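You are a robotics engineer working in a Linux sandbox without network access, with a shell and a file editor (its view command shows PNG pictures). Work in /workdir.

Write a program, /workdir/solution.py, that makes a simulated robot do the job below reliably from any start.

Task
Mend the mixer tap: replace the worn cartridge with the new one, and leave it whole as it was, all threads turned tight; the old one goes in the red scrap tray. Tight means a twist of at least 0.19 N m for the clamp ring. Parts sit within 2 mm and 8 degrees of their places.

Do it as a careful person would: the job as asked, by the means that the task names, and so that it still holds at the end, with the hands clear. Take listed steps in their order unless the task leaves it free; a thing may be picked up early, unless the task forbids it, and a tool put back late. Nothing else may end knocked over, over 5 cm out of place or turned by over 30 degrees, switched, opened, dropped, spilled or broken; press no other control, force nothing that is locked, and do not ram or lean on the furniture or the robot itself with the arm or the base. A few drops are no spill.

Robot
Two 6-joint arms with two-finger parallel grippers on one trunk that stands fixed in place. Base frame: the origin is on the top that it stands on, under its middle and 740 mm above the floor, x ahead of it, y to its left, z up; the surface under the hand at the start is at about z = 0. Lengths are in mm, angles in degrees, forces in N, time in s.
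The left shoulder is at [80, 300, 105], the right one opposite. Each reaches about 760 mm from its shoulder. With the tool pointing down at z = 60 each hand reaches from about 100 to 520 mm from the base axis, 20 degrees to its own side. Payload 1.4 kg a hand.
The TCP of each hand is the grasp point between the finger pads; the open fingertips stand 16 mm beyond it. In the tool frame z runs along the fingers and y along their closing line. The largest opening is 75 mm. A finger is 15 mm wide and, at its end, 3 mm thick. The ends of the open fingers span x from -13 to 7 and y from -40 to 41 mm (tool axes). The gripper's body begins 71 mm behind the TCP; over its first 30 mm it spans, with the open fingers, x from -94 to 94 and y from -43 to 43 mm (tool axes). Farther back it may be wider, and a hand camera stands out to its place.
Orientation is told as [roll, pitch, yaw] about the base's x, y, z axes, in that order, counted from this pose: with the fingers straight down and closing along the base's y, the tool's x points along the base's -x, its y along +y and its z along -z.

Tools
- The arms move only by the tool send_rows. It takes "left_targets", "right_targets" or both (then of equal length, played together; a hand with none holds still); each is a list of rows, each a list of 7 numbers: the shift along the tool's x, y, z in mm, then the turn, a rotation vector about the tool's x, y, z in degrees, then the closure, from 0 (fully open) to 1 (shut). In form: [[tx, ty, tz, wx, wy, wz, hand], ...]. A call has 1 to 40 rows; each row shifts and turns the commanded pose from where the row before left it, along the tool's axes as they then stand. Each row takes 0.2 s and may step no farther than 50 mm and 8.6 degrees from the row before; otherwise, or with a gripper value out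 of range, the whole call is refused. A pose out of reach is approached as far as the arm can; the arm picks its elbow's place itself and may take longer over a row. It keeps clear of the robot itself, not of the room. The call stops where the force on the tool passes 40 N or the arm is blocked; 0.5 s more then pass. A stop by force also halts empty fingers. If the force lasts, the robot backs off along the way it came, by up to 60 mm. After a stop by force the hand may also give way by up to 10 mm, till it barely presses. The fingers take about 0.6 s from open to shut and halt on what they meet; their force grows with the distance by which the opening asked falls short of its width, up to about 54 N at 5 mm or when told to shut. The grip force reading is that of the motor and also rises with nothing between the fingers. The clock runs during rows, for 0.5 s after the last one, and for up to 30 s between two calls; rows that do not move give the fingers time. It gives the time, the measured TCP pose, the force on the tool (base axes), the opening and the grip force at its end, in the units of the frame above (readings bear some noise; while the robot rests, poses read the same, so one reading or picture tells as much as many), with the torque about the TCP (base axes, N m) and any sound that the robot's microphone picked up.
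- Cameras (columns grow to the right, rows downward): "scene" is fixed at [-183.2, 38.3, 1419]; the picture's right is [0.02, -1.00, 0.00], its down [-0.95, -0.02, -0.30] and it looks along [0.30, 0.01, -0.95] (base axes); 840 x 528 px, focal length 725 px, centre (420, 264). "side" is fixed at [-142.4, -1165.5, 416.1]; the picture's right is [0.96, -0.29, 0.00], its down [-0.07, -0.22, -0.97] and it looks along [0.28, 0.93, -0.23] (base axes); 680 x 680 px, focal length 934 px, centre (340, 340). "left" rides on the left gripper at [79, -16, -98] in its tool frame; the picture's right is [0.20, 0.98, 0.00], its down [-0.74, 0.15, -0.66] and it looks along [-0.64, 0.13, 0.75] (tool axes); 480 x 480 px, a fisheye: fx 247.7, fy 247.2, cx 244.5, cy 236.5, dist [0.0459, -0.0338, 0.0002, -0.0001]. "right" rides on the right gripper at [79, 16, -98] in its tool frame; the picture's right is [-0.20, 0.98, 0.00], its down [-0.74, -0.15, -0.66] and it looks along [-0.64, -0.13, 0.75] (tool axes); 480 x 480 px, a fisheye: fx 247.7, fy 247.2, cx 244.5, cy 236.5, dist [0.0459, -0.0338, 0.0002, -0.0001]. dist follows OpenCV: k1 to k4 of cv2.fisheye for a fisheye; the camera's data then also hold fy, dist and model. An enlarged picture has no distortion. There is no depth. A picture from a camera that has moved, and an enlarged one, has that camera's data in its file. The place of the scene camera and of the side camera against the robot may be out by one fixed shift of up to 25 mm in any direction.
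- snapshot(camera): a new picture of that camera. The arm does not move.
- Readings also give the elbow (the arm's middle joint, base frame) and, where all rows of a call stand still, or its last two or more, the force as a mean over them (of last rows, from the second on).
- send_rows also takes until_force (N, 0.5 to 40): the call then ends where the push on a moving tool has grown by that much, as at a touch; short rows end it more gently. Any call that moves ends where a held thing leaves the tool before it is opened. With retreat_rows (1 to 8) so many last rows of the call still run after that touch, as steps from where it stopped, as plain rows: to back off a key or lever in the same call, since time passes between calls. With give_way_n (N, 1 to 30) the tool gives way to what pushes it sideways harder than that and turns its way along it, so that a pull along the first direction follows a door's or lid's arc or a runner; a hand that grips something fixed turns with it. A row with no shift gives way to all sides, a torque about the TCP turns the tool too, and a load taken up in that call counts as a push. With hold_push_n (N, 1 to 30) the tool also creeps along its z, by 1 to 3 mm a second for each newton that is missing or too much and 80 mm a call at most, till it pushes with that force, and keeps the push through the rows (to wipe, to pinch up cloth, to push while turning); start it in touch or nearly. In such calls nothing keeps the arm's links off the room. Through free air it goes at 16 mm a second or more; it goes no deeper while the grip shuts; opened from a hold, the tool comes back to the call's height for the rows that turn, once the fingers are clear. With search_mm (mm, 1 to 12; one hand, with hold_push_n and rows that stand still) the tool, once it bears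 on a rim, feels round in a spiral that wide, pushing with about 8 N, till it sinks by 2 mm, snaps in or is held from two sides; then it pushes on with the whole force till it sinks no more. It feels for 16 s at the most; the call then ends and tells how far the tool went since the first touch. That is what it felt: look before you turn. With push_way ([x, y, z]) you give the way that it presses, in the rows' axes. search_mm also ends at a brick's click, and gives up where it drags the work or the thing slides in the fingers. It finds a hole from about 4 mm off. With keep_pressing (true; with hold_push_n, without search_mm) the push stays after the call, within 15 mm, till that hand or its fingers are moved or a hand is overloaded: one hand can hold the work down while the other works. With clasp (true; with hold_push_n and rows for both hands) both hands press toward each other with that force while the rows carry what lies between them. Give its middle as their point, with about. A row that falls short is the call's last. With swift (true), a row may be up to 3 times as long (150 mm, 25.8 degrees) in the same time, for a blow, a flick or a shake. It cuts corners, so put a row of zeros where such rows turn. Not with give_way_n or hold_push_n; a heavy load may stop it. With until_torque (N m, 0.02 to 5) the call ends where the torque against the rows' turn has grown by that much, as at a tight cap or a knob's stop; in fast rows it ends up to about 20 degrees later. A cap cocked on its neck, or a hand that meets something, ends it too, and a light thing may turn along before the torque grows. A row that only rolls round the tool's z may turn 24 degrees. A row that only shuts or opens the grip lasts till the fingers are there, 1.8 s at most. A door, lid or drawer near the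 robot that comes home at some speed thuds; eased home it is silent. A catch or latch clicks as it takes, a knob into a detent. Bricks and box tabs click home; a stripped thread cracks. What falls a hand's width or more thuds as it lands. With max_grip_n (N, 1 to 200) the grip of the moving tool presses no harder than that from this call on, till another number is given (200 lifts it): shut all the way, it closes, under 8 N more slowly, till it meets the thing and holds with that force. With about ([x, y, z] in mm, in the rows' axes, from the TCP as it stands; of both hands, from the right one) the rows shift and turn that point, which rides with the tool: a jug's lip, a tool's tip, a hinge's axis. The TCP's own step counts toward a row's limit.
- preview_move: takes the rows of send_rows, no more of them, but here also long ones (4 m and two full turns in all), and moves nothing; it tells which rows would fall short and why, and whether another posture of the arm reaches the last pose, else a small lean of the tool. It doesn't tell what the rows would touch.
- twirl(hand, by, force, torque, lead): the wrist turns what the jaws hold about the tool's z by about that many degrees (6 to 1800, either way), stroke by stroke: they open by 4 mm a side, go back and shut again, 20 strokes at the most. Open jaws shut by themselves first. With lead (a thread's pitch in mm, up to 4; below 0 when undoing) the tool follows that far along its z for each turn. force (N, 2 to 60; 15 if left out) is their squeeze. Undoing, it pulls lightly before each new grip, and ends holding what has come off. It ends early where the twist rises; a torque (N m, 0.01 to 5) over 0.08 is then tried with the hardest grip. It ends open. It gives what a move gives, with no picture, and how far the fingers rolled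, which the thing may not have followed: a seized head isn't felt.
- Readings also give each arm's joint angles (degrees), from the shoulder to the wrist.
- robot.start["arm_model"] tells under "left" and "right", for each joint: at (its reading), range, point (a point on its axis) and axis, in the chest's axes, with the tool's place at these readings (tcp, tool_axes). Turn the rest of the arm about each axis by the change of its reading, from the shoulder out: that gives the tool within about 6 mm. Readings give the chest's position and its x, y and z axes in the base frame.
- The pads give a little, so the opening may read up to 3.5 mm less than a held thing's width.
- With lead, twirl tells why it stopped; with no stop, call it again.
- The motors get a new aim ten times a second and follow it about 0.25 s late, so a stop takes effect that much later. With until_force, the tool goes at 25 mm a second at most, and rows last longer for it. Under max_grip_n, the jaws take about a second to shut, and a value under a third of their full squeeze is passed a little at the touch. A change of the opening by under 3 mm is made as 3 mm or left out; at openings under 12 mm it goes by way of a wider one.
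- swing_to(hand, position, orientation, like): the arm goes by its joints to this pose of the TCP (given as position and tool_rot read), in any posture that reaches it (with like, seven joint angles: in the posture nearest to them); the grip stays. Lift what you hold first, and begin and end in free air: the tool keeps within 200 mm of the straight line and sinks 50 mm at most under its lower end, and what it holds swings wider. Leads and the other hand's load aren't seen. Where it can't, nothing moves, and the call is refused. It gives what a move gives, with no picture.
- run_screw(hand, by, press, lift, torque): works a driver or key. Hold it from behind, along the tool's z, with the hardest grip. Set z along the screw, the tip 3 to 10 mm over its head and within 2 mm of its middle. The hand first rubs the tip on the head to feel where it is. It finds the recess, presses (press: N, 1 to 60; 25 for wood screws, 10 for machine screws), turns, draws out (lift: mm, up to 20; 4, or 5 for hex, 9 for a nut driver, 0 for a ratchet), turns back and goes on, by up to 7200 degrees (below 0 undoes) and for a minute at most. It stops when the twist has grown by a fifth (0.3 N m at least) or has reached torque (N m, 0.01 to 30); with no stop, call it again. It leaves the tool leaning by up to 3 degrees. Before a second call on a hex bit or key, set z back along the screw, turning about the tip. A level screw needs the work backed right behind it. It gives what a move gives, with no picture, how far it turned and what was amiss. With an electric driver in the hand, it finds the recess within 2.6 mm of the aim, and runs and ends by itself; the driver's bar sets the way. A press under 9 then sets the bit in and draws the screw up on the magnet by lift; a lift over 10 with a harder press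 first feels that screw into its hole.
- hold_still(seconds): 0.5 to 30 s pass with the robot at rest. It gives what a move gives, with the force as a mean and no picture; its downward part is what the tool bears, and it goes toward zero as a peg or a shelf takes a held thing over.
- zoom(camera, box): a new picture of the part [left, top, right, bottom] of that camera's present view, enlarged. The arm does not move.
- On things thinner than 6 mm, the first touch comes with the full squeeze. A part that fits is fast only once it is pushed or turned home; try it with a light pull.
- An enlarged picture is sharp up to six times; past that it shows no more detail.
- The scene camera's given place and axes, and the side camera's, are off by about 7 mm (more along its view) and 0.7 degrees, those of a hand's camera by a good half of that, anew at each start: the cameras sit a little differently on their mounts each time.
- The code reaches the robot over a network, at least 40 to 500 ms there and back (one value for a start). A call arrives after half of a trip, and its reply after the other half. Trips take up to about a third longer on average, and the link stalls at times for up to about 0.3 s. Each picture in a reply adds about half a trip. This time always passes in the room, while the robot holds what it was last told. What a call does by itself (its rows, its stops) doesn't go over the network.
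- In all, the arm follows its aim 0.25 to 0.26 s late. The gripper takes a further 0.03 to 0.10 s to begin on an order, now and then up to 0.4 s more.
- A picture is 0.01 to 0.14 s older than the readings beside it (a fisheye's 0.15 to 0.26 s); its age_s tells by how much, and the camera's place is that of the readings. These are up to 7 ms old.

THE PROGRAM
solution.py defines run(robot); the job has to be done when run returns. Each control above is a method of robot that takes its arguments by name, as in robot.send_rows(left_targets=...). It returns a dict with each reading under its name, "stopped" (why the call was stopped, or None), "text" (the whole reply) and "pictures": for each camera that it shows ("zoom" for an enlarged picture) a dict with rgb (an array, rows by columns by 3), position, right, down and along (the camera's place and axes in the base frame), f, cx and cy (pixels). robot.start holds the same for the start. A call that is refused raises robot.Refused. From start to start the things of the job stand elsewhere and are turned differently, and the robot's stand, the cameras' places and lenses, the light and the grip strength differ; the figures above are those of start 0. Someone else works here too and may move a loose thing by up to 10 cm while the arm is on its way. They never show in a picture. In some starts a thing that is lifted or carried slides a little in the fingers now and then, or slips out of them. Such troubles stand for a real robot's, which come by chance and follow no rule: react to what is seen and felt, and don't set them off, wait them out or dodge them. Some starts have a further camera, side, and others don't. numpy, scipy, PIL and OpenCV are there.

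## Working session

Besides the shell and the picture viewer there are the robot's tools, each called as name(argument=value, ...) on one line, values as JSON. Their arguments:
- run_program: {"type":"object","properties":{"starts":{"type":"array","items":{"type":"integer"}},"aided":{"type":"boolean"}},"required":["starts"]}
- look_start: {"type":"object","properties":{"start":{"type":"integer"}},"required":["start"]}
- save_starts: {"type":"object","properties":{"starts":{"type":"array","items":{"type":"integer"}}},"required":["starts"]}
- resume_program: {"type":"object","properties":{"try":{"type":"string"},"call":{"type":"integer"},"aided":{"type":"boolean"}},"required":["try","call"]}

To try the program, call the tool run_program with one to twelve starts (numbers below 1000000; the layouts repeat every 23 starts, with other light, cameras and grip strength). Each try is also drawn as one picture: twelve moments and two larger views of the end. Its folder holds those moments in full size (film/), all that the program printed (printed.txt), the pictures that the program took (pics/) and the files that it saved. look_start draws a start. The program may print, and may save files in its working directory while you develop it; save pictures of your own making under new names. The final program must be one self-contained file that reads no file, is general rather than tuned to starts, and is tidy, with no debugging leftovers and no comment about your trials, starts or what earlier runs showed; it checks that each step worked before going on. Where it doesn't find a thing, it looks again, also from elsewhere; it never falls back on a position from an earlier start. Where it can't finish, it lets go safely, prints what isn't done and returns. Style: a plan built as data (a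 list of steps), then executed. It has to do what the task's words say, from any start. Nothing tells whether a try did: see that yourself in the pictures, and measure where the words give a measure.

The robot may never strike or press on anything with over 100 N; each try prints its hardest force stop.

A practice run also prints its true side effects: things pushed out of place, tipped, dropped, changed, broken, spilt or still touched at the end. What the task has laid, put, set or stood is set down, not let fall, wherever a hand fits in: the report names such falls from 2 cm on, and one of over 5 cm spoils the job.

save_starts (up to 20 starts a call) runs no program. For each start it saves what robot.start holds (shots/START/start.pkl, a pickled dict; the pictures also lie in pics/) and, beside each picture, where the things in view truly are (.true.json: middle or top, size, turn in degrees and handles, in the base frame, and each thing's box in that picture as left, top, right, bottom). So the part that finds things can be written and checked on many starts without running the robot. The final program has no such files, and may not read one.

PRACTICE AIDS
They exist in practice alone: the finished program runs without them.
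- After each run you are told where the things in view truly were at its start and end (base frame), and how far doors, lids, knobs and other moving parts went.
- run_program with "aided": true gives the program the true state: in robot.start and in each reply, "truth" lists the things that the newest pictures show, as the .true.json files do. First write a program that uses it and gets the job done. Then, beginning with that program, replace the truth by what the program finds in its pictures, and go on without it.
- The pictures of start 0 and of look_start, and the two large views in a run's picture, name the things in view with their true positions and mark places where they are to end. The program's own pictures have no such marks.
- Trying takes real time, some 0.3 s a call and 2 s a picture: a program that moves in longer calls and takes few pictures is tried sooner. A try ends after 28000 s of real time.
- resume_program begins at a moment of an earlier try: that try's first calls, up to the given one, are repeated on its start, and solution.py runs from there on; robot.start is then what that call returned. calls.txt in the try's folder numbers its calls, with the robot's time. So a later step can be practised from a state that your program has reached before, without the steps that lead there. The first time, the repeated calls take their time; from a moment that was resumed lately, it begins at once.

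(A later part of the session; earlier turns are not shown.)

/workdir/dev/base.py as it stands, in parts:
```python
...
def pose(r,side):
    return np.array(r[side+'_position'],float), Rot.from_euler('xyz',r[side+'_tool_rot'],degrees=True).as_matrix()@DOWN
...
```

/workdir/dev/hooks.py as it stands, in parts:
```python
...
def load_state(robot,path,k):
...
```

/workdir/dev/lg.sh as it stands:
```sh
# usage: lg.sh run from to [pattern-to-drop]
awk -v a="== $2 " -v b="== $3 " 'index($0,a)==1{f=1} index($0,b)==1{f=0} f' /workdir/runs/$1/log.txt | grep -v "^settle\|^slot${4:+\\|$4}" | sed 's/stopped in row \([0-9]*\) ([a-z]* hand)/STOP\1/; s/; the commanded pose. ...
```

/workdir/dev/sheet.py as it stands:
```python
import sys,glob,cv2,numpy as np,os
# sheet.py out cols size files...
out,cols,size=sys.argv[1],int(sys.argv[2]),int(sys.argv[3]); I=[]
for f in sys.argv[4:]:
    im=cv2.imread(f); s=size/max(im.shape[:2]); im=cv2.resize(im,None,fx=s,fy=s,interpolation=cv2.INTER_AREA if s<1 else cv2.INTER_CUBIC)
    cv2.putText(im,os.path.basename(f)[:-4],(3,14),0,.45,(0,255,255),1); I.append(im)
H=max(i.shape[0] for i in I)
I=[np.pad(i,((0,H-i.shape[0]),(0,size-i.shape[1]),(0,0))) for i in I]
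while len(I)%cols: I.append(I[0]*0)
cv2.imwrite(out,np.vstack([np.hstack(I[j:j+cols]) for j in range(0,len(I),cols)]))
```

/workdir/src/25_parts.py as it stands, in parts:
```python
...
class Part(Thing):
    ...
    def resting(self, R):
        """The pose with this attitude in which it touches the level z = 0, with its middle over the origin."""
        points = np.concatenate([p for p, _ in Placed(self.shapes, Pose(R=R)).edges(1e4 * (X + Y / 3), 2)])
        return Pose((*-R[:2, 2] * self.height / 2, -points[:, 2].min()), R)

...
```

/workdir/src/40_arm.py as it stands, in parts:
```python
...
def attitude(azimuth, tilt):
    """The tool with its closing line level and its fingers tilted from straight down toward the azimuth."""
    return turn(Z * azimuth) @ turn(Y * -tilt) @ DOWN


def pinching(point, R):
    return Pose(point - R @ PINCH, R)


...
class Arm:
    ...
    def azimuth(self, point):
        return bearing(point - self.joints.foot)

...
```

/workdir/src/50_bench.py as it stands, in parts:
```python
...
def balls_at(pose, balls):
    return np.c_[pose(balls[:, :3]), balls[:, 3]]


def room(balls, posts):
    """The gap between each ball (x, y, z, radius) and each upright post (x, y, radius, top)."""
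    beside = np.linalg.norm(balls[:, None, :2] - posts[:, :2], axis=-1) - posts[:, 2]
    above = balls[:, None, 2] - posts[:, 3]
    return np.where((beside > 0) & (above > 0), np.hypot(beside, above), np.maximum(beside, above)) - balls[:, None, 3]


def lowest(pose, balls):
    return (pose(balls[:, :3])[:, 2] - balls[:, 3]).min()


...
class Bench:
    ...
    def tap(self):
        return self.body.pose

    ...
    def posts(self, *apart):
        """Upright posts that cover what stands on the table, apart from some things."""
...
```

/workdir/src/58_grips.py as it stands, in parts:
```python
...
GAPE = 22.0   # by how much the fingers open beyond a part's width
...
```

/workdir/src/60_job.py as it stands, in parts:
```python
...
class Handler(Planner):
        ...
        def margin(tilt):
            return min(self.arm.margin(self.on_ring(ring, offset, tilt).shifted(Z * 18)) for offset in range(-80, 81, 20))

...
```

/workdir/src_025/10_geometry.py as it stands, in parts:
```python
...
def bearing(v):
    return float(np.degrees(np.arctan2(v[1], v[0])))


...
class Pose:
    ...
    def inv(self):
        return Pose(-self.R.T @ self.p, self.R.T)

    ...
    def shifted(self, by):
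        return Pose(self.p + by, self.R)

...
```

```bash
cd /workdir && sh dev/lg.sh 026_start0 3 7 "^trouble\|^travel" | head -90
```

```text
== 3 drop lever call 42 real 141 cpu 28
grip lever ease 11.9 tilt 28 off -22
 #22 tap 0.91 n 574 moved [-0.2 0.4 -0.4 -0.1 -0. -0. ]
 #23 lever on tap 0.84 n 475 moved [-0.1 0. 0.5 -0. 0.2 0.3]
 #24 tap 0.90 n 538 moved [-0. 0.7 0.3 0. -0. 0. ]
 #25 lever on tap 0.91 n 488 moved [-0.4 0. 0.2 0. 0.2 -0.1]
gripped [364.3 -109. 149.9] F [0.6 0.4 -0.8] T [-0.08, 0.02, 0.05] w 28.8 54.2 
steer [-0. 0.4 123.1] [0.2 -0.4 0.1] lag 10 [364.9 -109.4 150.4] F [-1. -2.2 -7.8] T [0.39, -0.13, -0.02] w 28.8 53.9 
 call 55 send_rows None ['heard: pop']
steer [0.5 0.7 137.1] [0.3 -0.7 0.1] lag 6 [364.4 -109.5 164.4] F [2.3 1.7 0.7] T [0.0, 0.01, 0.01] w 28.8 53.9 heard: pop
steer [1. 0.4 148. ] [0. -0.2 0. ] lag 5 [363.8 -109.2 175.2] F [1.2 1. 0.8] T [0.0, 0.02, 0.0] w 28.8 54.3 
lifted [363.8 -109.2 175.2] F [1.2 1. 0.8] T [0.0, 0.02, 0.0] w 28.8 54.3 
 TRUE 57 clamp ring [370. -108. 111. -99. 0.]
 TRUE 57 tap lever [342. -104. 170. -99. 1.]
 TRUE 57 worn cartridge [370. -108. 116. -99. 0.]
 #26 lever in hand 0.91 n 239 moved [1.1 -0.2 -0.8 0.2 -1.7 0.1]
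 call 59 send_rows STOP5: the held thing left the tool
TROUBLE 3_0 STOP5: the held thing left the tool
 TRUE 64 tap lever [421. 93. 17. 101. 25.]
 #27 tap 0.85 n 1092 moved [0.4 -1.5 -0.6 0.1 0. -0.2]
 #28 hunt lever merit 0.46 lean 0 0.33 n 285 moved [-2.1 2.4 -3.6 1.8 0.4 5.4]
 #29 hunt lever merit 0.45 lean 0 0.43 n 245 moved [-4.5 -2.1 -9.4 -4. -4.8 6. ]
 #30 hunt lever merit 0.45 lean 0 0.37 n 270 moved [-2.4 2.6 6.9 -0.1 0.8 -3.6]
 #31 hunt lever merit 0.45 lean 0 0.33 n 311 moved [-7. 0.9 -1. 2.1 -5.5 3.2]
 #32 hunt lever merit 0.44 lean 0 0.28 n 288 moved [0.5 -2.2 1.2 -1. -0.2 5.1]
 #33 hunt lever merit 0.43 lean 0 0.24 n 294 moved [-1.4 1.2 2.5 1.1 4.7 0.1]
 #34 hunt lever merit 0.43 lean 0 0.35 n 279 moved [-8.7 -5.2 -4.5 -1.4 1.8 4.5]
 #35 hunt lever merit 0.42 lean 0 0.29 n 260 moved [2.4 0.2 5.6 -0.4 4.7 0.4]
 #36 hunt lever merit 0.69 lean 90 0.00 n 0 moved [0. 0. 0. 0. 0. 0.]
 #37 hunt lever merit 0.68 lean 90 0.52 n 37 moved [0.1 0.3 0.1 -0.2 -0.7 4.7]
 #38 hunt lever merit 0.62 lean 90 0.18 n 17 moved [0.4 -0.3 -0.1 -0.6 -0.4 0.1]
 #39 hunt lever merit 0.61 lean 90 0.39 n 52 moved [-0.8 0.1 0.2 1.2 0.5 3.1]
 #40 hunt lever merit 0.61 lean 90 0.42 n 107 moved [1.4 1.6 -1.4 4.9 0.3 0. ]
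 #41 hunt lever merit 0.61 lean 90 0.19 n 22 moved [0.7 -0. -0.2 -0. -0.1 -0. ]
 #42 hunt lever merit 0.60 lean 90 0.46 n 32 moved [2.4 2.9 1.4 0.6 -0.5 2.3]
 #43 hunt lever merit 0.59 lean 90 0.44 n 13 moved [-0.8 1.4 0.5 -0.1 1. -3.2]
changes [([352.0, -149.0], 17.7), ([398.0, 96.0], 28.9), ([364.0, 0.0], 3.3)]
 #44 hunt lever merit 0.60 lean 90 0.50 n 156 moved [-1.4 3. 4.3 -2.3 -10.1 0.2]
 #45 hunt lever merit 0.59 lean 90 0.06 n 11 moved [-0. -0.2 -0. -0.1 0.1 -0.4]
 #46 hunt lever merit 0.58 lean 90 0.43 n 215 moved [-0.7 -0.3 0.8 0.8 -0.2 -2.9]
 #47 hunt lever merit 0.58 lean 90 0.43 n 140 moved [0.9 1.5 -4.3 0.6 1.2 0.4]
 #48 hunt lever merit 0.58 lean 90 0.19 n 49 moved [0.2 -0.4 -0. 0.1 -0.1 1.9]
 #49 hunt lever merit 0.58 lean 90 0.00 n 6 moved [0. 0. 0. 0. 0. 0.]
 #50 hunt lever merit 0.56 lean 90 0.67 n 101 moved [-1.2 2.8 4.1 -2.2 -11.5 -2.3]
 #51 hunt lever merit 0.56 lean 90 0.43 n 130 moved [3.9 -0.8 1.1 7.2 -0.3 -6.7]
 #52 hunt lever merit 0.78 lean 25 0.92 n 213 moved [-2.3 1.8 2.5 9.4 0.9 -0.1]
 #53 hunt lever merit 0.72 lean 25 0.65 n 213 moved [-1.6 -1.6 2.1 3.1 -0.2 10.5]
 #54 hunt lever merit 0.68 lean 90 0.62 n 165 moved [-6.7 0.1 -1.4 1.5 1.1 0.3]
 #55 hunt lever merit 0.64 lean 90 0.53 n 197 moved [-3.6 -3.9 9.5 4.3 8.6 -2.2]
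 #56 hunt lever merit 0.63 lean 25 0.57 n 211 moved [-2.7 -3.6 2.1 -11. 5.2 0.9]
 #57 hunt lever merit 0.63 lean 0 0.42 n 195 moved [-1.2 0. 1. 3.6 -1.3 4. ]
 #58 hunt lever merit 0.63 lean 0 0.40 n 202 moved [-0.5 -0.9 0.9 -0.6 -0.3 3.2]
 #59 hunt lever merit 0.61 lean 176 0.58 n 141 moved [2.4 1.5 -0.3 2.2 -0.6 -2.1]
located lever table [396.6 88.2 28.5] yaw 16 lean 25
TROUBLE 3_1 the lever is out of reach call 75
TROUBLE 3_2 the lever is out of reach call 77
TROUBLE 3_3 the lever is out of reach call 79
TROUBLE 3_4 the lever is out of reach call 81
TROUBLE 3_5 the lever is out of reach call 83
== 5 drop dome call 83 real 258 cpu 44
grip dome cover ease 13.8 tilt 20 off 5
 #60 tap 0.82 n 499 moved [-0.1 0.3 0.2 0. 0. -0. ]
 #61 dome cover on tap 0.86 n 579 moved [-0.1 -0.1 0.1 -0. -0.1 -0. ]
 #62 tap 0.83 n 473 moved [0.2 0.4 0.4 -0. 0.1 0.1]
 #63 dome cover on tap 0.90 n 557 moved [-0.7 -0.4 0.3 -0. 0.1 0. ]
gripped [366.5 -113. 118.8] F [1.1 1. 1.1] T [-0.04, 0.04, -0.01] w 50.1 53.9 
 call 95 send_rows None ['heard: pop']
steer [0.6 0.3 95.9] [-0.1 0.1 -0.1] lag 3 [366.7 -112.7 126. ] F [-2.7 -2. -1.5] T [0.09, -0.03, -0.03] w 50.1 53.5 heard: pop
steer [1.3 1.1 106.6] [0. 0. 0.] lag 2 [365.9 -113.4 136.8] F [-0.8 -0.2 -1.4] T [0.03, -0.04, -0.02] w 50.1 53.7 
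steer [1.5 1.2 116.9] [-0.1 0.1 0. ] lag 2 [365.7 -113.5 147. ] F [-1.5 -0.7 -0.7] T [-0.04, -0.04, -0.01] w 50.1 54.1 
steer [1.3 1. 129.8] [-0.2 0.3 -0.1] lag -1 [365.8 -113.4 159.9] F [-2.4 -1.4 -2. ] T [-0.01, 0.0, 0.01] w 50.1 53.7 
steer [1.1 1.5 140.8] [-0.3 0.3 -0. ] lag -2 [366. -113.9 170.9] F [-1.7 -2. -2.7] T [-0.01, -0.02, -0.02] w 50.1 53.6 
steer [0.9 1.7 151.8] [-0.2 0. -0. ] lag -3 [366.3 -114.1 181.9] F [-2. -1.5 -1.8] T [0.05, -0.05, -0.02] w 50.1 54.5 
lifted [366.3 -114.1 181.9] F [-2. -1.5 -1.8] T [0.05, -0.05, -0.02] w 50.1 54.5 
 TRUE 101 dome cover [369. -108. 176. -99. 0.]
 #64 dome cover in hand 0.75 n 409 moved [0.9 0.5 -0.9 0.1 -0.4 -0. ]
 call 105 send_rows None ['heard: thud']
DROPPED dome cover [263. 30.9 147.5] 51.93481906567847
== 6 mend dome call 105 real 324 cpu 46
changes [([367.0, 88.0], 20.0), ([91.0, -163.0], 30.0), ([354.0, -150.0], 18.7), ([371.0, -2.0], 5.1), ([366.0, -109.0], 4.7), ([421.0, -159.0], 4.8)]
 #65 hunt dome cover merit 0.82 lean 180 0.89 n 279 moved [-0. 0.1 -3.2 -0.4 -0.7 -0. ]
 #66 hunt dome cover merit 0.69 lean 0 0.69 n 255 moved [0. 0.1 0.9 1. -0.8 0. ]
 #67 hunt dome cover merit 0.51 lean 90 0.56 n 279 moved [2. 0.1 -4.5 0.3 -2.9 0.5]
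 #68 hunt dome cover merit 0.49 lean 90 0.69 n 364 moved [-0.6 -0.2 4.9 0. -0. 0.3]
 #69 hunt dome cover merit 0.47 lean 90 0.45 n 287 moved [0. -1.7 3.2 0.2 0.8 0.7]
 #70 hunt dome cover merit 0.46 lean 90 0.45 n 205 moved [1. 0.1 -2.3 -1.5 -2.5 -0.4]
 #71 hunt dome cover merit 0.46 lean 90 0.48 n 159 moved [-0.9 1.2 -4.6 -0.6 -5.2 2.8]
 #72 hunt dome cover merit 0.45 lean 90 0.58 n 163 moved [0.9 -0.7 4.3 -1.3 -3.9 0.2]
located dome cover table [102.4 -155.6 13.3] yaw 0 lean 179
clasp dome cover merit 41.7 lean 179 -> 90 hand 42 -> 48 of 261
```

```bash
cd /workdir && sh dev/lg.sh 026_start0 6 99 "^trouble\|hunt" | sed -n 4,60p; ls runs/026_start0 | tr '\n' ' ' | cut -c1-300
```

```text
travel [86.1 -598.9 310. ] 27 level 0 spare 69
changes [([367.0, 88.0], 20.0), ([91.0, -163.0], 30.0), ([354.0, -150.0], 18.7), ([371.0, -2.0], 5.1), ([366.0, -109.0], 4.7), ([421.0, -159.0], 4.8)]
travel [317.4 25.5 120. ] 42 level 150 spare 2
travel [104.6 -105. 210. ] 21 level 0 spare 0
located dome cover table [102.4 -155.6 13.3] yaw 0 lean 179
clasp dome cover merit 41.7 lean 179 -> 90 hand 42 -> 48 of 261
travel [104.8 -152.7 77.9] 14 level 0 spare 1
 #73 dome cover on table 0.85 n 675 moved [-4.8 -1.2 1.9 0.3 -0.4 0. ]
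 #74 dome cover on table 0.83 n 721 moved [0.2 0.8 -0.2 -2. 1.2 -0.2]
gripped [105.7 -157.3 35. ] F [2.5 2.8 14.9] T [0.92, -1.46, 0.13] w 50.4 54.5 
lifted [100.7 -156.2 41.6] F [1.1 1.4 -0.6] T [0.0, -0.05, 0.03] w 50.4 53.9 
 TRUE 143 dome cover [96. -163. 21. -110. 177.]
 #75 dome cover in hand 0.47 n 446 moved [4.5 -0.5 8.9 -4.3 1.6 0.2]
TROUBLE 6_0 the dome cover does not show in the hand call 143
travel [238.1 12.5 57.6] 68 level 270 spare -16
 TRUE 149 dome cover [253. 0. 36. -102. 89.]
 #76 dome cover in hand 0.32 n 412 moved [1.7 -0.5 4.2 -2.8 -8.7 1. ]
TROUBLE 6_1 the dome cover does not show in the hand call 149
travel [238.1 12.5 57.6] 5 level 270 spare -1
 TRUE 154 dome cover [253. 1. 49. -103. 89.]
 #77 dome cover in hand 0.40 n 470 moved [-13.5 0.4 2.4 0.9 3.1 -0.6]
TROUBLE 6_2 the dome cover does not show in the hand call 154
travel [238.1 12.5 57.6] 6 level 0 spare 1
 #78 dome cover in hand 0.36 n 461 moved [-12. -0.3 1.7 0.4 1.6 -1.1]
TROUBLE 6_3 the dome cover does not show in the hand call 159
travel [238.1 12.5 57.6] 7 level 0 spare 1
 #79 dome cover in hand 0.30 n 381 moved [7.7 -2.1 4.8 -2.5 -8.2 0.1]
TROUBLE 6_4 the dome cover does not show in the hand call 164
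travel [238.1 12.5 57.6] 6 level 0 spare 4
 TRUE 169 dome cover [252. 5. 51. -102. 89.]
 #80 dome cover in hand 0.40 n 469 moved [-13.9 0.5 2.5 0.9 3. -1. ]
TROUBLE 6_5 the dome cover does not show in the hand call 169
travel [238.1 12.5 57.6] 7 level 0 spare 4
 #81 dome cover in hand 0.32 n 525 moved [-16.2 3.8 4.4 -2.8 -8.8 0.7]
TROUBLE 6_6 the dome cover does not show in the hand call 174
travel [238.1 12.5 57.6] 6 level 0 spare 4
 #82 dome cover in hand 0.34 n 468 moved [-13.4 0.8 0.7 -0.1 -0.4 -1.5]
TROUBLE 6_7 the dome cover does not show in the hand call 179
travel [238.1 12.5 57.6] 7 level 0 spare 2
 #83 dome cover in hand 0.38 n 484 moved [-17. 2.4 3. 1.2 4.4 -1.4]
TROUBLE 6_8 the dome cover does not show in the hand call 184
travel [238.1 12.5 57.6] 7 level 0 spare 2
 #84 dome cover in hand 0.38 n 468 moved [-13.6 0.5 1.6 0.5 1.6 -1.4]
TROUBLE 6_9 the dome cover does not show in the hand call 189
travel [238.1 12.5 57.6] 7 level 0 spare 2
 #85 dome cover in hand 0.38 n 483 moved [-16.5 2. 3.1 1.2 4.2 -1. ]
TROUBLE 6_10 the dome cover does not show in the hand call 194
travel [238.1 12.5 57.6] 7 level 0 spare 1
 #86 dome cover in hand 0.38 n 523 moved [-16.1 3.4 4.3 -3.3 -10.5 0.4]
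TROUBLE 6_11 the dome cover does not show in the hand call 199
 call 200 send_rows STOP9: the force on the tool changed by as much as was asked
travel [208.9 -39.6 310. ] 32 level 270 spare -7
travel [86.1 -598.9 310. ] 28 level 0 spare 63
== 7 drop new call 205 real 681 cpu 64
grip new cartridge ease 12.4 tilt 20 off -46
travel [138.3 -199.8 95. ] 50 level 0 spare 4
 TRUE 212 dome cover [252. 2. 34. -105. 90.]
before.pkl calls.txt change043.jpg change064.jpg film film.png fit001.jpg fit002.jpg fit003.jpg fit004.jpg fit005.jpg fit006.jpg fit007.jpg fit008.jpg fit009.jpg fit010.jpg fit011.jpg fit012.jpg fit013.jpg fit014.jpg fit015.jpg fit016.jpg fit017.jpg fit018.jpg fit019.jpg fit020.jpg fit021.jpg fit022
```

```bash
cd /workdir && R=runs/026_start0; python3 dev/sheet.py v/a.jpg 4 400 $R/fit065.jpg $R/fit073.jpg $R/fit074.jpg $R/fit075.jpg $R/fit076.jpg $R/fit077.jpg $R/fit052.jpg $R/change064.jpg; sh dev/lg.sh 026_start0 7 99 "^trouble\|hunt" | sed -n 4,24p
```

```text
 TRUE 212 dome cover [252. 2. 34. -105. 90.]
 #87 new cartridge on table 0.90 n 847 moved [1.8 5. -1.2 -0.1 -0.4 -32.8]
grip new cartridge ease 7.8 tilt 10 off -80
travel [141.9 -191.5 94.9] 9 level 0 spare 4
 #88 new cartridge on table 0.88 n 829 moved [-1.5 -0.7 0. 0.2 0.3 -7.5]
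 #89 new cartridge on table 0.91 n 851 moved [-0.7 0.9 0.3 -0. -0.1 1.5]
gripped [140. -190.7 63.2] F [-0.4 1.1 0.2] T [-0.01, 0.0, -0.01] w 8.1 54.0 
lifted [139.7 -191.3 87.5] F [-0.3 0.3 -1.4] T [0.02, -0.01, 0.02] w 8.1 53.6 
 TRUE 227 new cartridge [141. -198. 55. 145. 0.]
 #90 new cartridge in hand 0.92 n 575 moved [0.4 -0.4 0. 0.1 -0.1 0. ]
TROUBLE 7_0 a pose is out of reach call 228
TROUBLE 7_1 a pose is out of reach call 231
TROUBLE 7_2 a pose is out of reach call 234
TROUBLE 7_3 a pose is out of reach call 237
TROUBLE 7_4 a pose is out of reach call 240
TROUBLE 7_5 a pose is out of reach call 243
```

View /workdir/v/a.jpg

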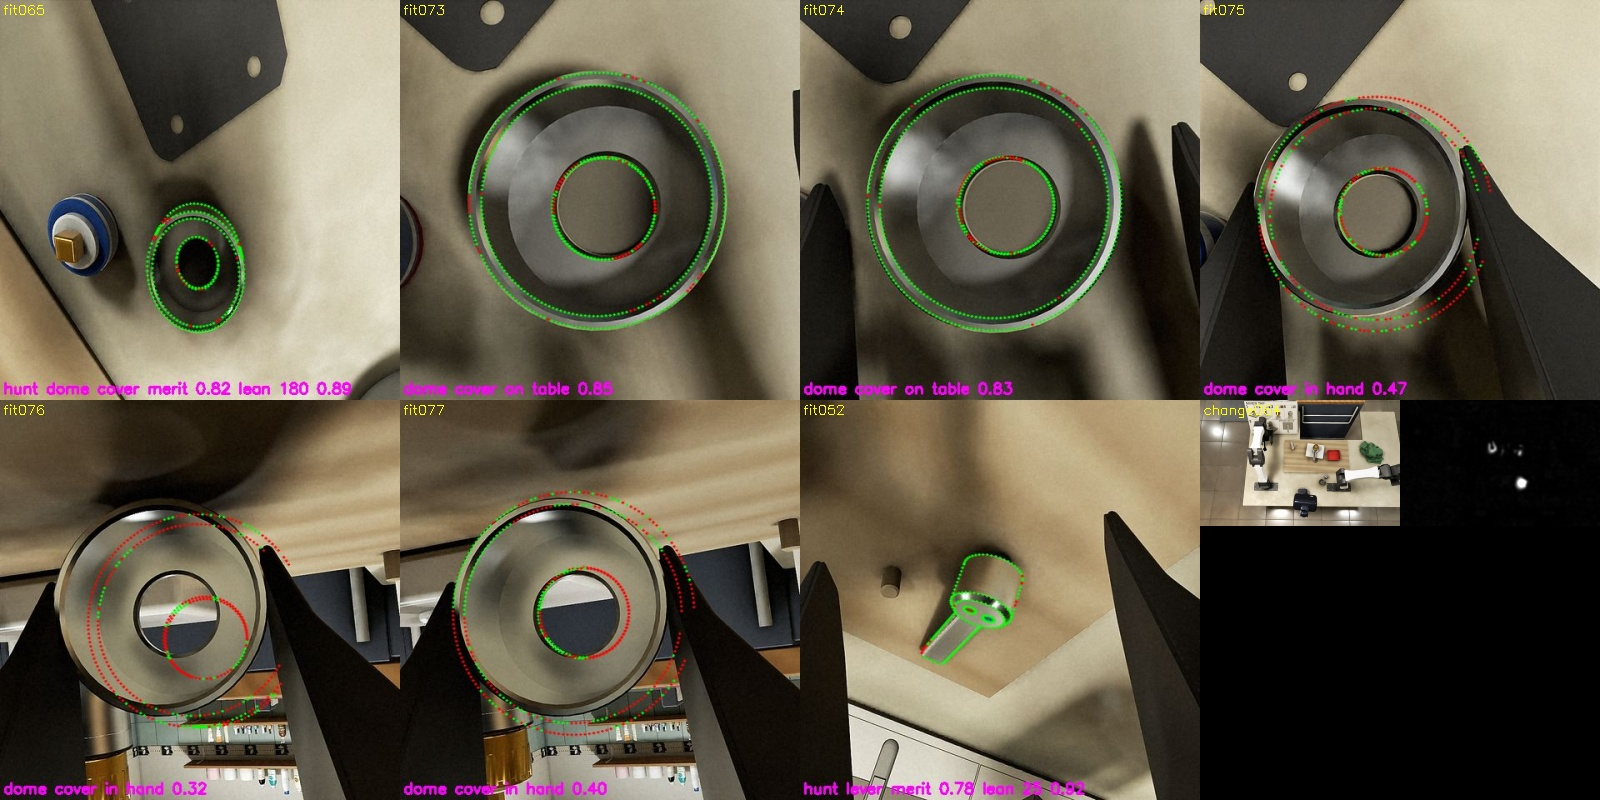

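```bash
cd /workdir && awk '/#73 dome/{f=1} /#75 dome/{f=0} f' runs/026_start0/log.txt | cut -c1-200; sed -n 128,143p runs/026_start0/calls.txt | cut -c1-160; ls runs/026_start0/film
```

```text
  #73 dome cover on table 0.85 n 675 moved [-4.8 -1.2  1.9  0.3 -0.4  0. ]
  #74 dome cover on table 0.83 n 721 moved [ 0.2  0.8 -0.2 -2.   1.2 -0.2]
settle [ -0.6  -1.7 -10.6   0.3   0.6   0. ] [-0.3  1.4  0.9 -1.5 -0.4 -0.5]
settle [ -0.2  -1.6 -10.2   0.3   0.5  -0.1] [-0.5  1.5  1.5 -1.5 -0.6 -0.9]
settle [ -0.1  -0.3 -10.4   0.5   0.2  -0. ] [-0.6  1.5  1.5 -1.5 -0.8 -1.2]
gripped | t 307.5 [ 105.7 -157.3   35. ] F [ 2.5  2.8 14.9] T [0.92, -1.46, 0.13] w 50.4 54.5 
lifted | t 310.0 [ 100.7 -156.2   41.6] F [ 1.1  1.4 -0.6] T [0.0, -0.05, 0.03] w 50.4 53.9 
      TRUE 143 dome cover [  96. -163.   21. -110.  177.]
128 282.6 s preview_move
129 283.0 s preview_move
130 284.5 s send_rows
131 289.8 s send_rows
132 290.2 s snapshot
133 290.8 s zoom
134 293.7 s send_rows
135 296.4 s send_rows
136 296.8 s snapshot
137 297.4 s zoom
138 300.5 s send_rows
139 303.1 s send_rows
140 305.8 s send_rows
141 307.5 s send_rows
142 310.0 s send_rows
143 310.3 s zoom
00_0s.png
01_32s.png
02_63s.png
03_72s.png
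04_98s.png
05_130s.png
06_165s.png
07_204s.png
08_255s.png
09_325s.png
10_427s.png
11_519s.png
```

View /workdir/runs/026_start0/film.png

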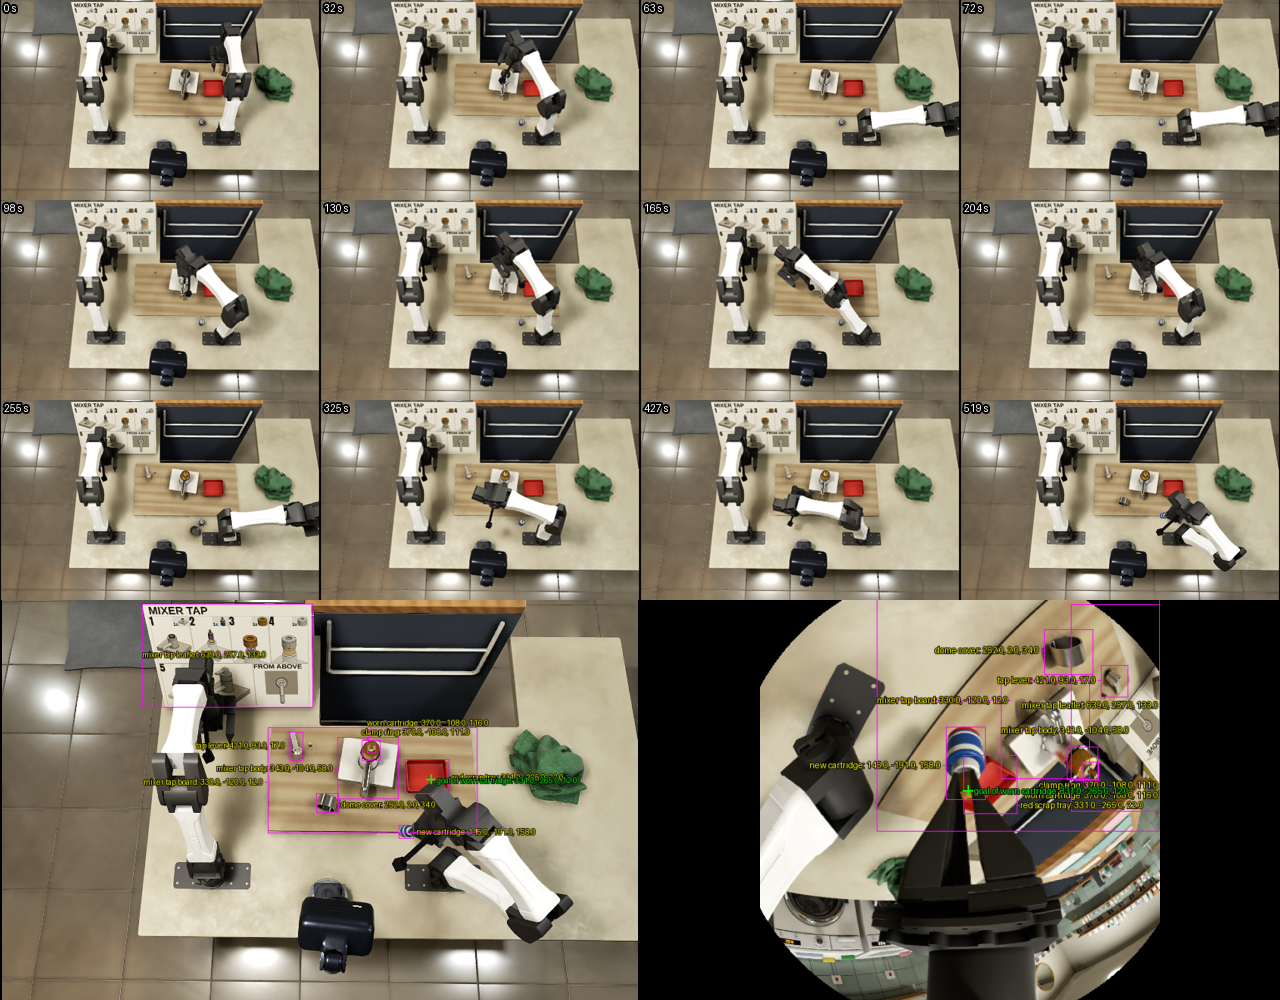

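```bash
cd /workdir && for s in 3 5 7 11 14; do echo "--- $s"; sh dev/lg.sh 026_start$s 3 5 "^trouble\|^travel\|hunt\|steer\|on tap\|# *[0-9]* tap\|TRUE.*\(ring\|worn\)" | awk '/TROUBLE/{n++} n<3' | sed -n 6,40p; done
```

```text
--- 3
 TRUE 55 tap lever [234. -146. 170. -60. 4.]
 #21 lever in hand 0.71 n 237 moved [-1.3 -0. 0.3 1.3 -1.4 0.1]
DROPPED lever [371.2 -244.8 117.2] 49.03674826737112
== 4 mend lever call 59 real 187 cpu 33
 TRUE 63 tap lever [484. -233. 13. -80. 168.]
changes [([460.0, -224.0], 29.9), ([510.0, -216.0], 24.7), ([193.0, -223.0], 5.8), ([235.0, -66.0], 3.6), ([290.0, -0.0], 2.8), ([-29.0, -177.0], 1.9)
located lever table [459.1 -236.7 19.8] yaw -66 lean 168
clasp lever merit 50.3 lean 168 -> 79 hand 48 -> 42 of 13
 #30 lever on table 0.64 n 350 moved [0.8 -1.1 -0.5 1.9 0.2 10. ]
clasp lever merit 41.5 lean 168 -> 79 hand 48 -> 42 of 15
 #31 lever on table 0.71 n 348 moved [-0.3 -0.4 -0.6 0.3 0.3 0.2]
 #32 lever on table 0.64 n 306 moved [-0.7 0.1 -0.4 0.3 -0.2 1.2]
gripped [452. -243.8 26. ] F [0.4 -0.3 -0.2] T [0.01, 0.06, 0.01] w 29.0 49.4 
lifted [445.5 -243.1 40.6] F [0.3 -0.3 -2.2] T [0.0, -0.05, 0.02] w 29.0 49.9 
 TRUE 86 tap lever [478. -232. 26. -77. 167.]
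 #33 lever in hand 0.59 n 268 moved [1.3 0.1 0.2 -0.2 0.1 6.9]
 TRUE 90 tap lever [324. 24. 45. 59. 74.]
 #34 lever in hand 0.55 n 268 moved [0. 0.4 -0.3 -1.1 0.8 1.5]
TROUBLE 4_0 the lever does not show in the hand call 90
 TRUE 95 tap lever [329. 18. 23. 77. 36.]
 #35 lever in hand 0.31 n 292 moved [4.1 -3.7 3.2 1. -3.8 0. ]
TROUBLE 4_1 the lever does not show in the hand call 95
 #36 lever in hand 0.20 n 257 moved [-1.9 0.9 -0.5 -0.9 2.5 -0.1]
--- 5
 TRUE 58 tap lever [332. 290. 170. -85. 2.]
 #24 lever in hand 0.78 n 240 moved [-1.2 0.4 1.1 0.2 -1.3 0.4]
DROPPED lever [253.5 443.3 133.5] 61.7339268733721
== 4 mend lever call 61 real 177 cpu 30
 TRUE 64 tap lever [231. 513. 16. -104. 168.]
changes [([203.0, 515.0], 29.3), ([343.0, 392.0], 9.2), ([339.0, 243.0], 11.7), ([88.0, 629.0], 9.0), ([351.0, 321.0], 2.8), ([134.0, 843.0], 1.5)]
located lever table [199.9 517.7 12.7] yaw -12 lean 169
TROUBLE 4_0 the lever is out of reach call 69
TROUBLE 4_1 the lever is out of reach call 71
--- 7
 TRUE 46 tap lever [322. -148. 180. -92. 1.]
 #16 lever in hand 0.88 n 241 moved [1.1 -0.2 -0.5 0.3 -1.7 -0.1]
DROPPED lever [215.8 -42.1 90.5] 56.41057042162062
== 4 mend lever call 50 real 193 cpu 33
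 TRUE 53 tap lever [235. -116. 20. 124. 175.]
changes [([247.0, -98.0], 29.9), ([310.0, -202.0], 25.2), ([337.0, -28.0], 5.9), ([393.0, -21.0], 3.4), ([1.0, -389.0], 2.3), ([-189.0, -620.0], 3.0),
located lever table [257.5 -98.2 20.5] yaw -145 lean 175
TROUBLE 4_0 the lever is out of reach call 59
TROUBLE 4_1 the lever is out of reach call 61
--- 11
 TRUE 59 tap lever [326. -167. 168. -36. 1.]
 #27 lever in hand 0.79 n 252 moved [0.2 -0.5 -0.3 -0.1 -1.2 -1. ]
DROPPED lever [219.1 -90.4 95.7] 53.29020999354787
== 4 mend lever call 63 real 190 cpu 31
 TRUE 67 tap lever [196. -110. 17. -40. 25.]
located lever table [216.1 -88.1 24.8] yaw -135 lean 29
clasp lever merit 53.6 lean 29 -> 0 hand 12 -> 17 of 46
 #36 lever on table 0.79 n 394 moved [-1.6 1. 0.8 1. 4.5 2.4]
 #37 lever on table 0.82 n 410 moved [-0.9 -1.3 0.6 -0.9 2.2 0. ]
gripped [211.4 -92.1 35.8] F [0.5 -0.5 -0.1] T [-0.03, 0.0, -0.03] w 29.0 52.1 
lifted [210.2 -95.5 57.7] F [-1.7 -0.6 -3.2] T [0.02, -0.01, 0.03] w 29.0 52.6 
 TRUE 80 tap lever [193. -112. 40. -46. 20.]
 #38 lever in hand 0.63 n 263 moved [0.1 2.4 -1.8 -1. 1.2 -2.5]
 TRUE 83 tap lever [190. -78. 45. -102. 7.]
 #39 lever in hand 0.63 n 268 moved [0.7 -0.4 -1.1 -1. -1.9 0.7]
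 call 85 send_rows STOP7: the force on the tool changed by as much as was asked
down -0.1 [215.6 -80.2 34.8] F [0. 1.3 0.3] T [-0.03, -0.05, -0.02] w 28.9 52.4 STOP7: the force on the tool changed by as much as was asked
 TRUE 92 tap lever [182. -78. 17. -104. 25.]
located lever table [208. -83.2 27.2] yaw 162 lean 24
TROUBLE 4_0 the lever is out of reach call 92
TROUBLE 4_1 the lever is out of reach call 94
--- 14
 TRUE 45 tap lever [279. -114. 170. -120. 1.]
 #16 lever in hand 0.88 n 239 moved [0.3 0.1 -0.4 0.3 -0.6 0.3]
DROPPED lever [311.7 -303.8 115.5] 61.050437967550565
== 4 mend lever call 49 real 191 cpu 33
 TRUE 53 tap lever [335. -351. 23. -145. 0.]
changes [([350.0, -377.0], 28.7), ([294.0, 23.0], 14.4), ([218.0, -134.0], 7.8)]
located lever table [349. -373.4 20.2] yaw 125 lean 0
grip lever ease 5.0 tilt 20 off -23
 #33 lever on table 0.87 n 426 moved [1. 0.1 0.4 -0.4 0. 0.3]
 #34 lever on table 0.82 n 425 moved [0.5 -0.3 -0.5 -0.3 0. -0.2]
gripped [345.1 -369.3 27.4] F [0.7 -0.6 0.5] T [0.0, -0.02, -0.02] w 28.6 56.8 
lifted [341.7 -368. 49.1] F [0.3 0. -0.4] T [0.0, 0.03, -0.01] w 28.9 55.6 
 TRUE 72 tap lever [334. -354. 17. -143. 23.]
 #35 lever in hand 0.88 n 243 moved [2.7 -2.5 -15.9 -14.8 -18.5 2. ]
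 TRUE 75 tap lever [238. -299. 42. -107. 1.]
 #36 lever in hand 0.82 n 299 moved [-0. 0. -0.1 0. -0. 0.3]
 call 77 send_rows STOP8: the force on the tool changed by as much as was asked
down -0.3 [263.2 -305.2 46.4] F [-0.2 -0.1 0. ] T [-0.02, -0.01, 0.01] w 28.5 57.2 STOP8: the force on the tool changed by as much as was asked
 TRUE 81 tap lever [238. -297. 23. -107. 0.]
 #37 lever on table 0.86 n 417 moved [-0.7 -0.3 -0.2 -0.4 0.7 -0.9]
grip lever ease 2.8 tilt 28 off -17
 #38 lever on table 0.89 n 424 moved [1.6 -0.2 -0.8 -0.1 0.3 -0. ]
 #39 lever on table 0.86 n 423 moved [0.1 0.3 -0.2 -0. 0.1 0.1]
gripped [256.8 -303. 26.5] F [0.4 0.9 0.1] T [-0.04, 0.0, 0.0] w 29.1 57.5 
lifted [254.6 -302.9 47.9] F [-1.2 0.2 -3.1] T [-0.01, -0.05, -0.01] w 29.1 56.7 
 TRUE 100 tap lever [236. -298. 45. -108. 1.]
 #40 lever in hand 0.82 n 230 moved [1.1 -1.2 -0. 0.5 -0.7 -1. ]
 TRUE 103 tap lever [261. -285. 42. -103. 1.]
 #41 lever in hand 0.77 n 238 moved [-0.5 0.2 0.2 0.2 -0.1 0.1]
 call 105 send_rows STOP9: the force on the tool changed by as much as was asked
down -1.4 [284.2 -287. 26.3] F [1. -0.3 -0.7] T [-0.03, 0.04, -0.03] w 29.0 56.6 STOP9: the force on the tool changed by as much as was asked
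 TRUE 109 tap lever [265. -284. 23. -102. 0.]
 #42 lever on table 0.87 n 429 moved [-0.5 -0.8 -0.1 -0.4 0.2 -0. ]
```

```bash
cd /workdir && cat > dev/off.py <<'EOF'
import glob,sys,os
os.chdir('/tmp')
exec(''.join(open(f).read() for f in sorted(glob.glob('/workdir/src/*.py')))+open('/workdir/dev/hooks.py').read())
say=print
class Rb:
    Refused=Exception; start=None
    def preview_move(s,**k): return {'text':''}
def load(run,k):
    return load_state(Rb(),run,k)
EOF
cat > dev/t22.py <<'EOF'
exec(open('/workdir/dev/off.py').read())
for run,k,n in (('026_start0','3_1','lever'),('026_start5','4_0','lever'),('026_start7','4_0','lever'),('026_start11','4_0','lever'),('026_start11','6_0','dome'),('026_start14','6_0','dome'),('026_start3','8_0','new')):
    j=load(run,k); p=j.parts[n]; pose=p.pose; posts=j.posts(p); a=j.arm
    print('==',run,n,pose.p,'r %.0f az %.0f'%(np.linalg.norm(pose.p-a.joints.foot),a.azimuth(pose.p)),'z',pose.R[:,2],'lean %.0f'%pose.lean,'tap',j.tap.p,'in tap frame',j.tap.inv(pose.p))
    floor=pose.p[2]-p.resting(pose.R).p[2]
    for c in p.clasps:
        if not c.leans[0]<=pose.lean<=c.leans[1]: continue
        balls=a.balls(c.width+GAPE)
        L=sorted((pose.R@x for x in c.across),key=lambda l:abs(l[2]))[:2 if pose.lean<150 or n=='lever' else 36][::1 if pose.lean<150 or n=='lever' else 6]
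        for line in L:
            out=[]
            for tilt in range(-36,49,12):
                h=pinching(pose(c.point),attitude(bearing(line)-90,tilt)); r=room(balls_at(h,balls),posts); i,q=np.unravel_index(r.argmin(),r.shape)
                out.append('%d/%d%s/%d'%(min(a.margin(h),a.margin(h.shifted(Z*50))),r.min(),'(b%d p%d)'%(i,posts[q][2]) if r.min()<0 else '',lowest(h,balls)-floor))
            print('   lz %.2f'%line[2],*out)
EOF
python3 dev/t22.py
```

```text
== 026_start0 lever [391.1  89.1  16.7] r 511 az 50 z [ 0.4 -0.1  0.9] lean 25 tap [ 373.1 -109.     7.2] in tap frame [  12.5 -198.5    9.3]
   lz 0.16 -90/4/9 -90/5/9 -90/8/9 -90/11/10 -90/13/8 29/12/7 48/12/6 56/12/3
   lz -0.16 -14/11/9 -14/10/9 -15/10/9 -17/11/10 -90/11/8 -90/10/7 -90/8/6 -90/7/3
== 026_start5 lever [198.2 519.6  25.5] r 261 az 58 z [ 0.1 -0.1 -1. ] lean 169 tap [361.7 290.8   7.4] in tap frame [ 140.7 -243.5   18.9]
   lz 0.16 -27/57/7 -30/78/7 -33/100/8 -37/115/8 -40/130/7 -44/139/5 -47/148/4 -51/156/2
   lz -0.16 -9/154/7 1/154/7 12/142/8 23/121/8 34/104/7 37/90/5 26/82/4 15/78/2
== 026_start7 lever [258.4 -97.7  33.5] r 285 az 46 z [-0.1 -0.  -1. ] lean 175 tap [ 350.9 -148.7    7.6] in tap frame [ 94.1 -47.9  26. ]
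   lz 0.08 10/-6(b3 p36)/6 15/-6(b3 p36)/6 20/-6(b3 p36)/6 23/-5(b3 p36)/7 24/-14(b46 p14)/5 25/-23(b46 p14)/4 23/-22(b44 p14)/3 13/-22(b64 p36)/1
   lz -0.08 25/-29(b60 p14)/6 25/-30(b60 p14)/6 25/-22(b43 p14)/6 23/-19(b41 p14)/7 17/-14(b29 p14)/5 8/-13(b29 p14)/4 -1/-3(b0 p36)/3 -12/-4(b0 p36)/1
== 026_start11 lever [213.3 -82.4  15.3] r 267 az 55 z [-0.4 -0.1  0.9] lean 24 tap [ 343.9 -145.1    7.9] in tap frame [  23.3 -142.9    7.7]
   lz -0.17 28/-4(b62 p60)/8 27/19/9 22/34/9 14/9/10 5/-11(b64 p27)/8 -3/-26(b64 p27)/7 -13/-35(b64 p27)/6 -23/-37(b64 p27)/3
   lz 0.17 5/-37(b62 p27)/8 12/-16(b62 p27)/9 17/3/9 22/19/10 25/29/8 27/13/7 27/2/6 25/-2(b64 p60)/3
== 026_start11 dome [ 99.8 -41.5  25.2] r 263 az 81 z [0.9 0.4 0. ] lean 89 tap [ 343.6 -144.9    7.8] in tap frame [  56.5 -258.7   17. ]
   lz -0.00 18/-44(b49 p60)/16 11/-40(b49 p60)/16 5/-33(b49 p60)/17 -2/-22(b49 p60)/18 -9/-8(b49 p60)/16 -17/0(b2 p9)/15 -26/0(b8 p9)/14 -34/-2(b8 p9)/11
   lz 0.00 -1/-3(b5 p9)/16 7/0(b5 p9)/16 15/-14(b64 p60)/17 22/-20(b64 p60)/18 28/-17(b64 p60)/16 34/-14(b56 p60)/15 39/-25(b56 p60)/14 35/-32(b56 p60)/11
== 026_start14 dome [ 252.7 -288.5   27.2] r 195 az 3 z [ 0.2  1.  -0.1] lean 94 tap [ 305.1 -125.1    7.7] in tap frame [-39.2 167.1  19.2]
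   lz -0.00 10/-39(b62 p27)/17 15/-14(b62 p27)/17 19/-11(b3 p15)/18 21/-13(b3 p15)/19 23/-14(b3 p15)/17 23/-13(b3 p15)/15 20/-11(b3 p15)/14 6/-23(b64 p6)/12
   lz 0.00 21/-11(b61 p6)/17 22/-9(b0 p15)/17 21/-10(b0 p15)/18 19/-12(b0 p15)/19 12/-12(b0 p15)/17 0/-21(b64 p27)/15 -12/-32(b64 p27)/14 -23/-38(b64 p27)/12
== 026_start3 new [269.6 -17.   23. ] r 353 az 54 z [ 0.9 -0.3 -0. ] lean 90 tap [ 260.  -131.     7.7] in tap frame [-66.1 -93.4  15.2]
   lz -0.04 31/-13(b4 p36)/5 25/-12(b0 p36)/5 20/-12(b0 p36)/6 14/-12(b0 p36)/7 8/-12(b0 p36)/5 1/-12(b0 p36)/3 -7/-12(b0 p36)/2 -16/-11(b0 p36)/0
   lz 0.04 0/-11(b1 p36)/5 7/-12(b3 p36)/5 14/-12(b3 p36)/6 19/-12(b3 p36)/7 24/-12(b3 p36)/5 27/-12(b3 p36)/3 30/-12(b3 p36)/2 30/-14(b9 p36)/0
```

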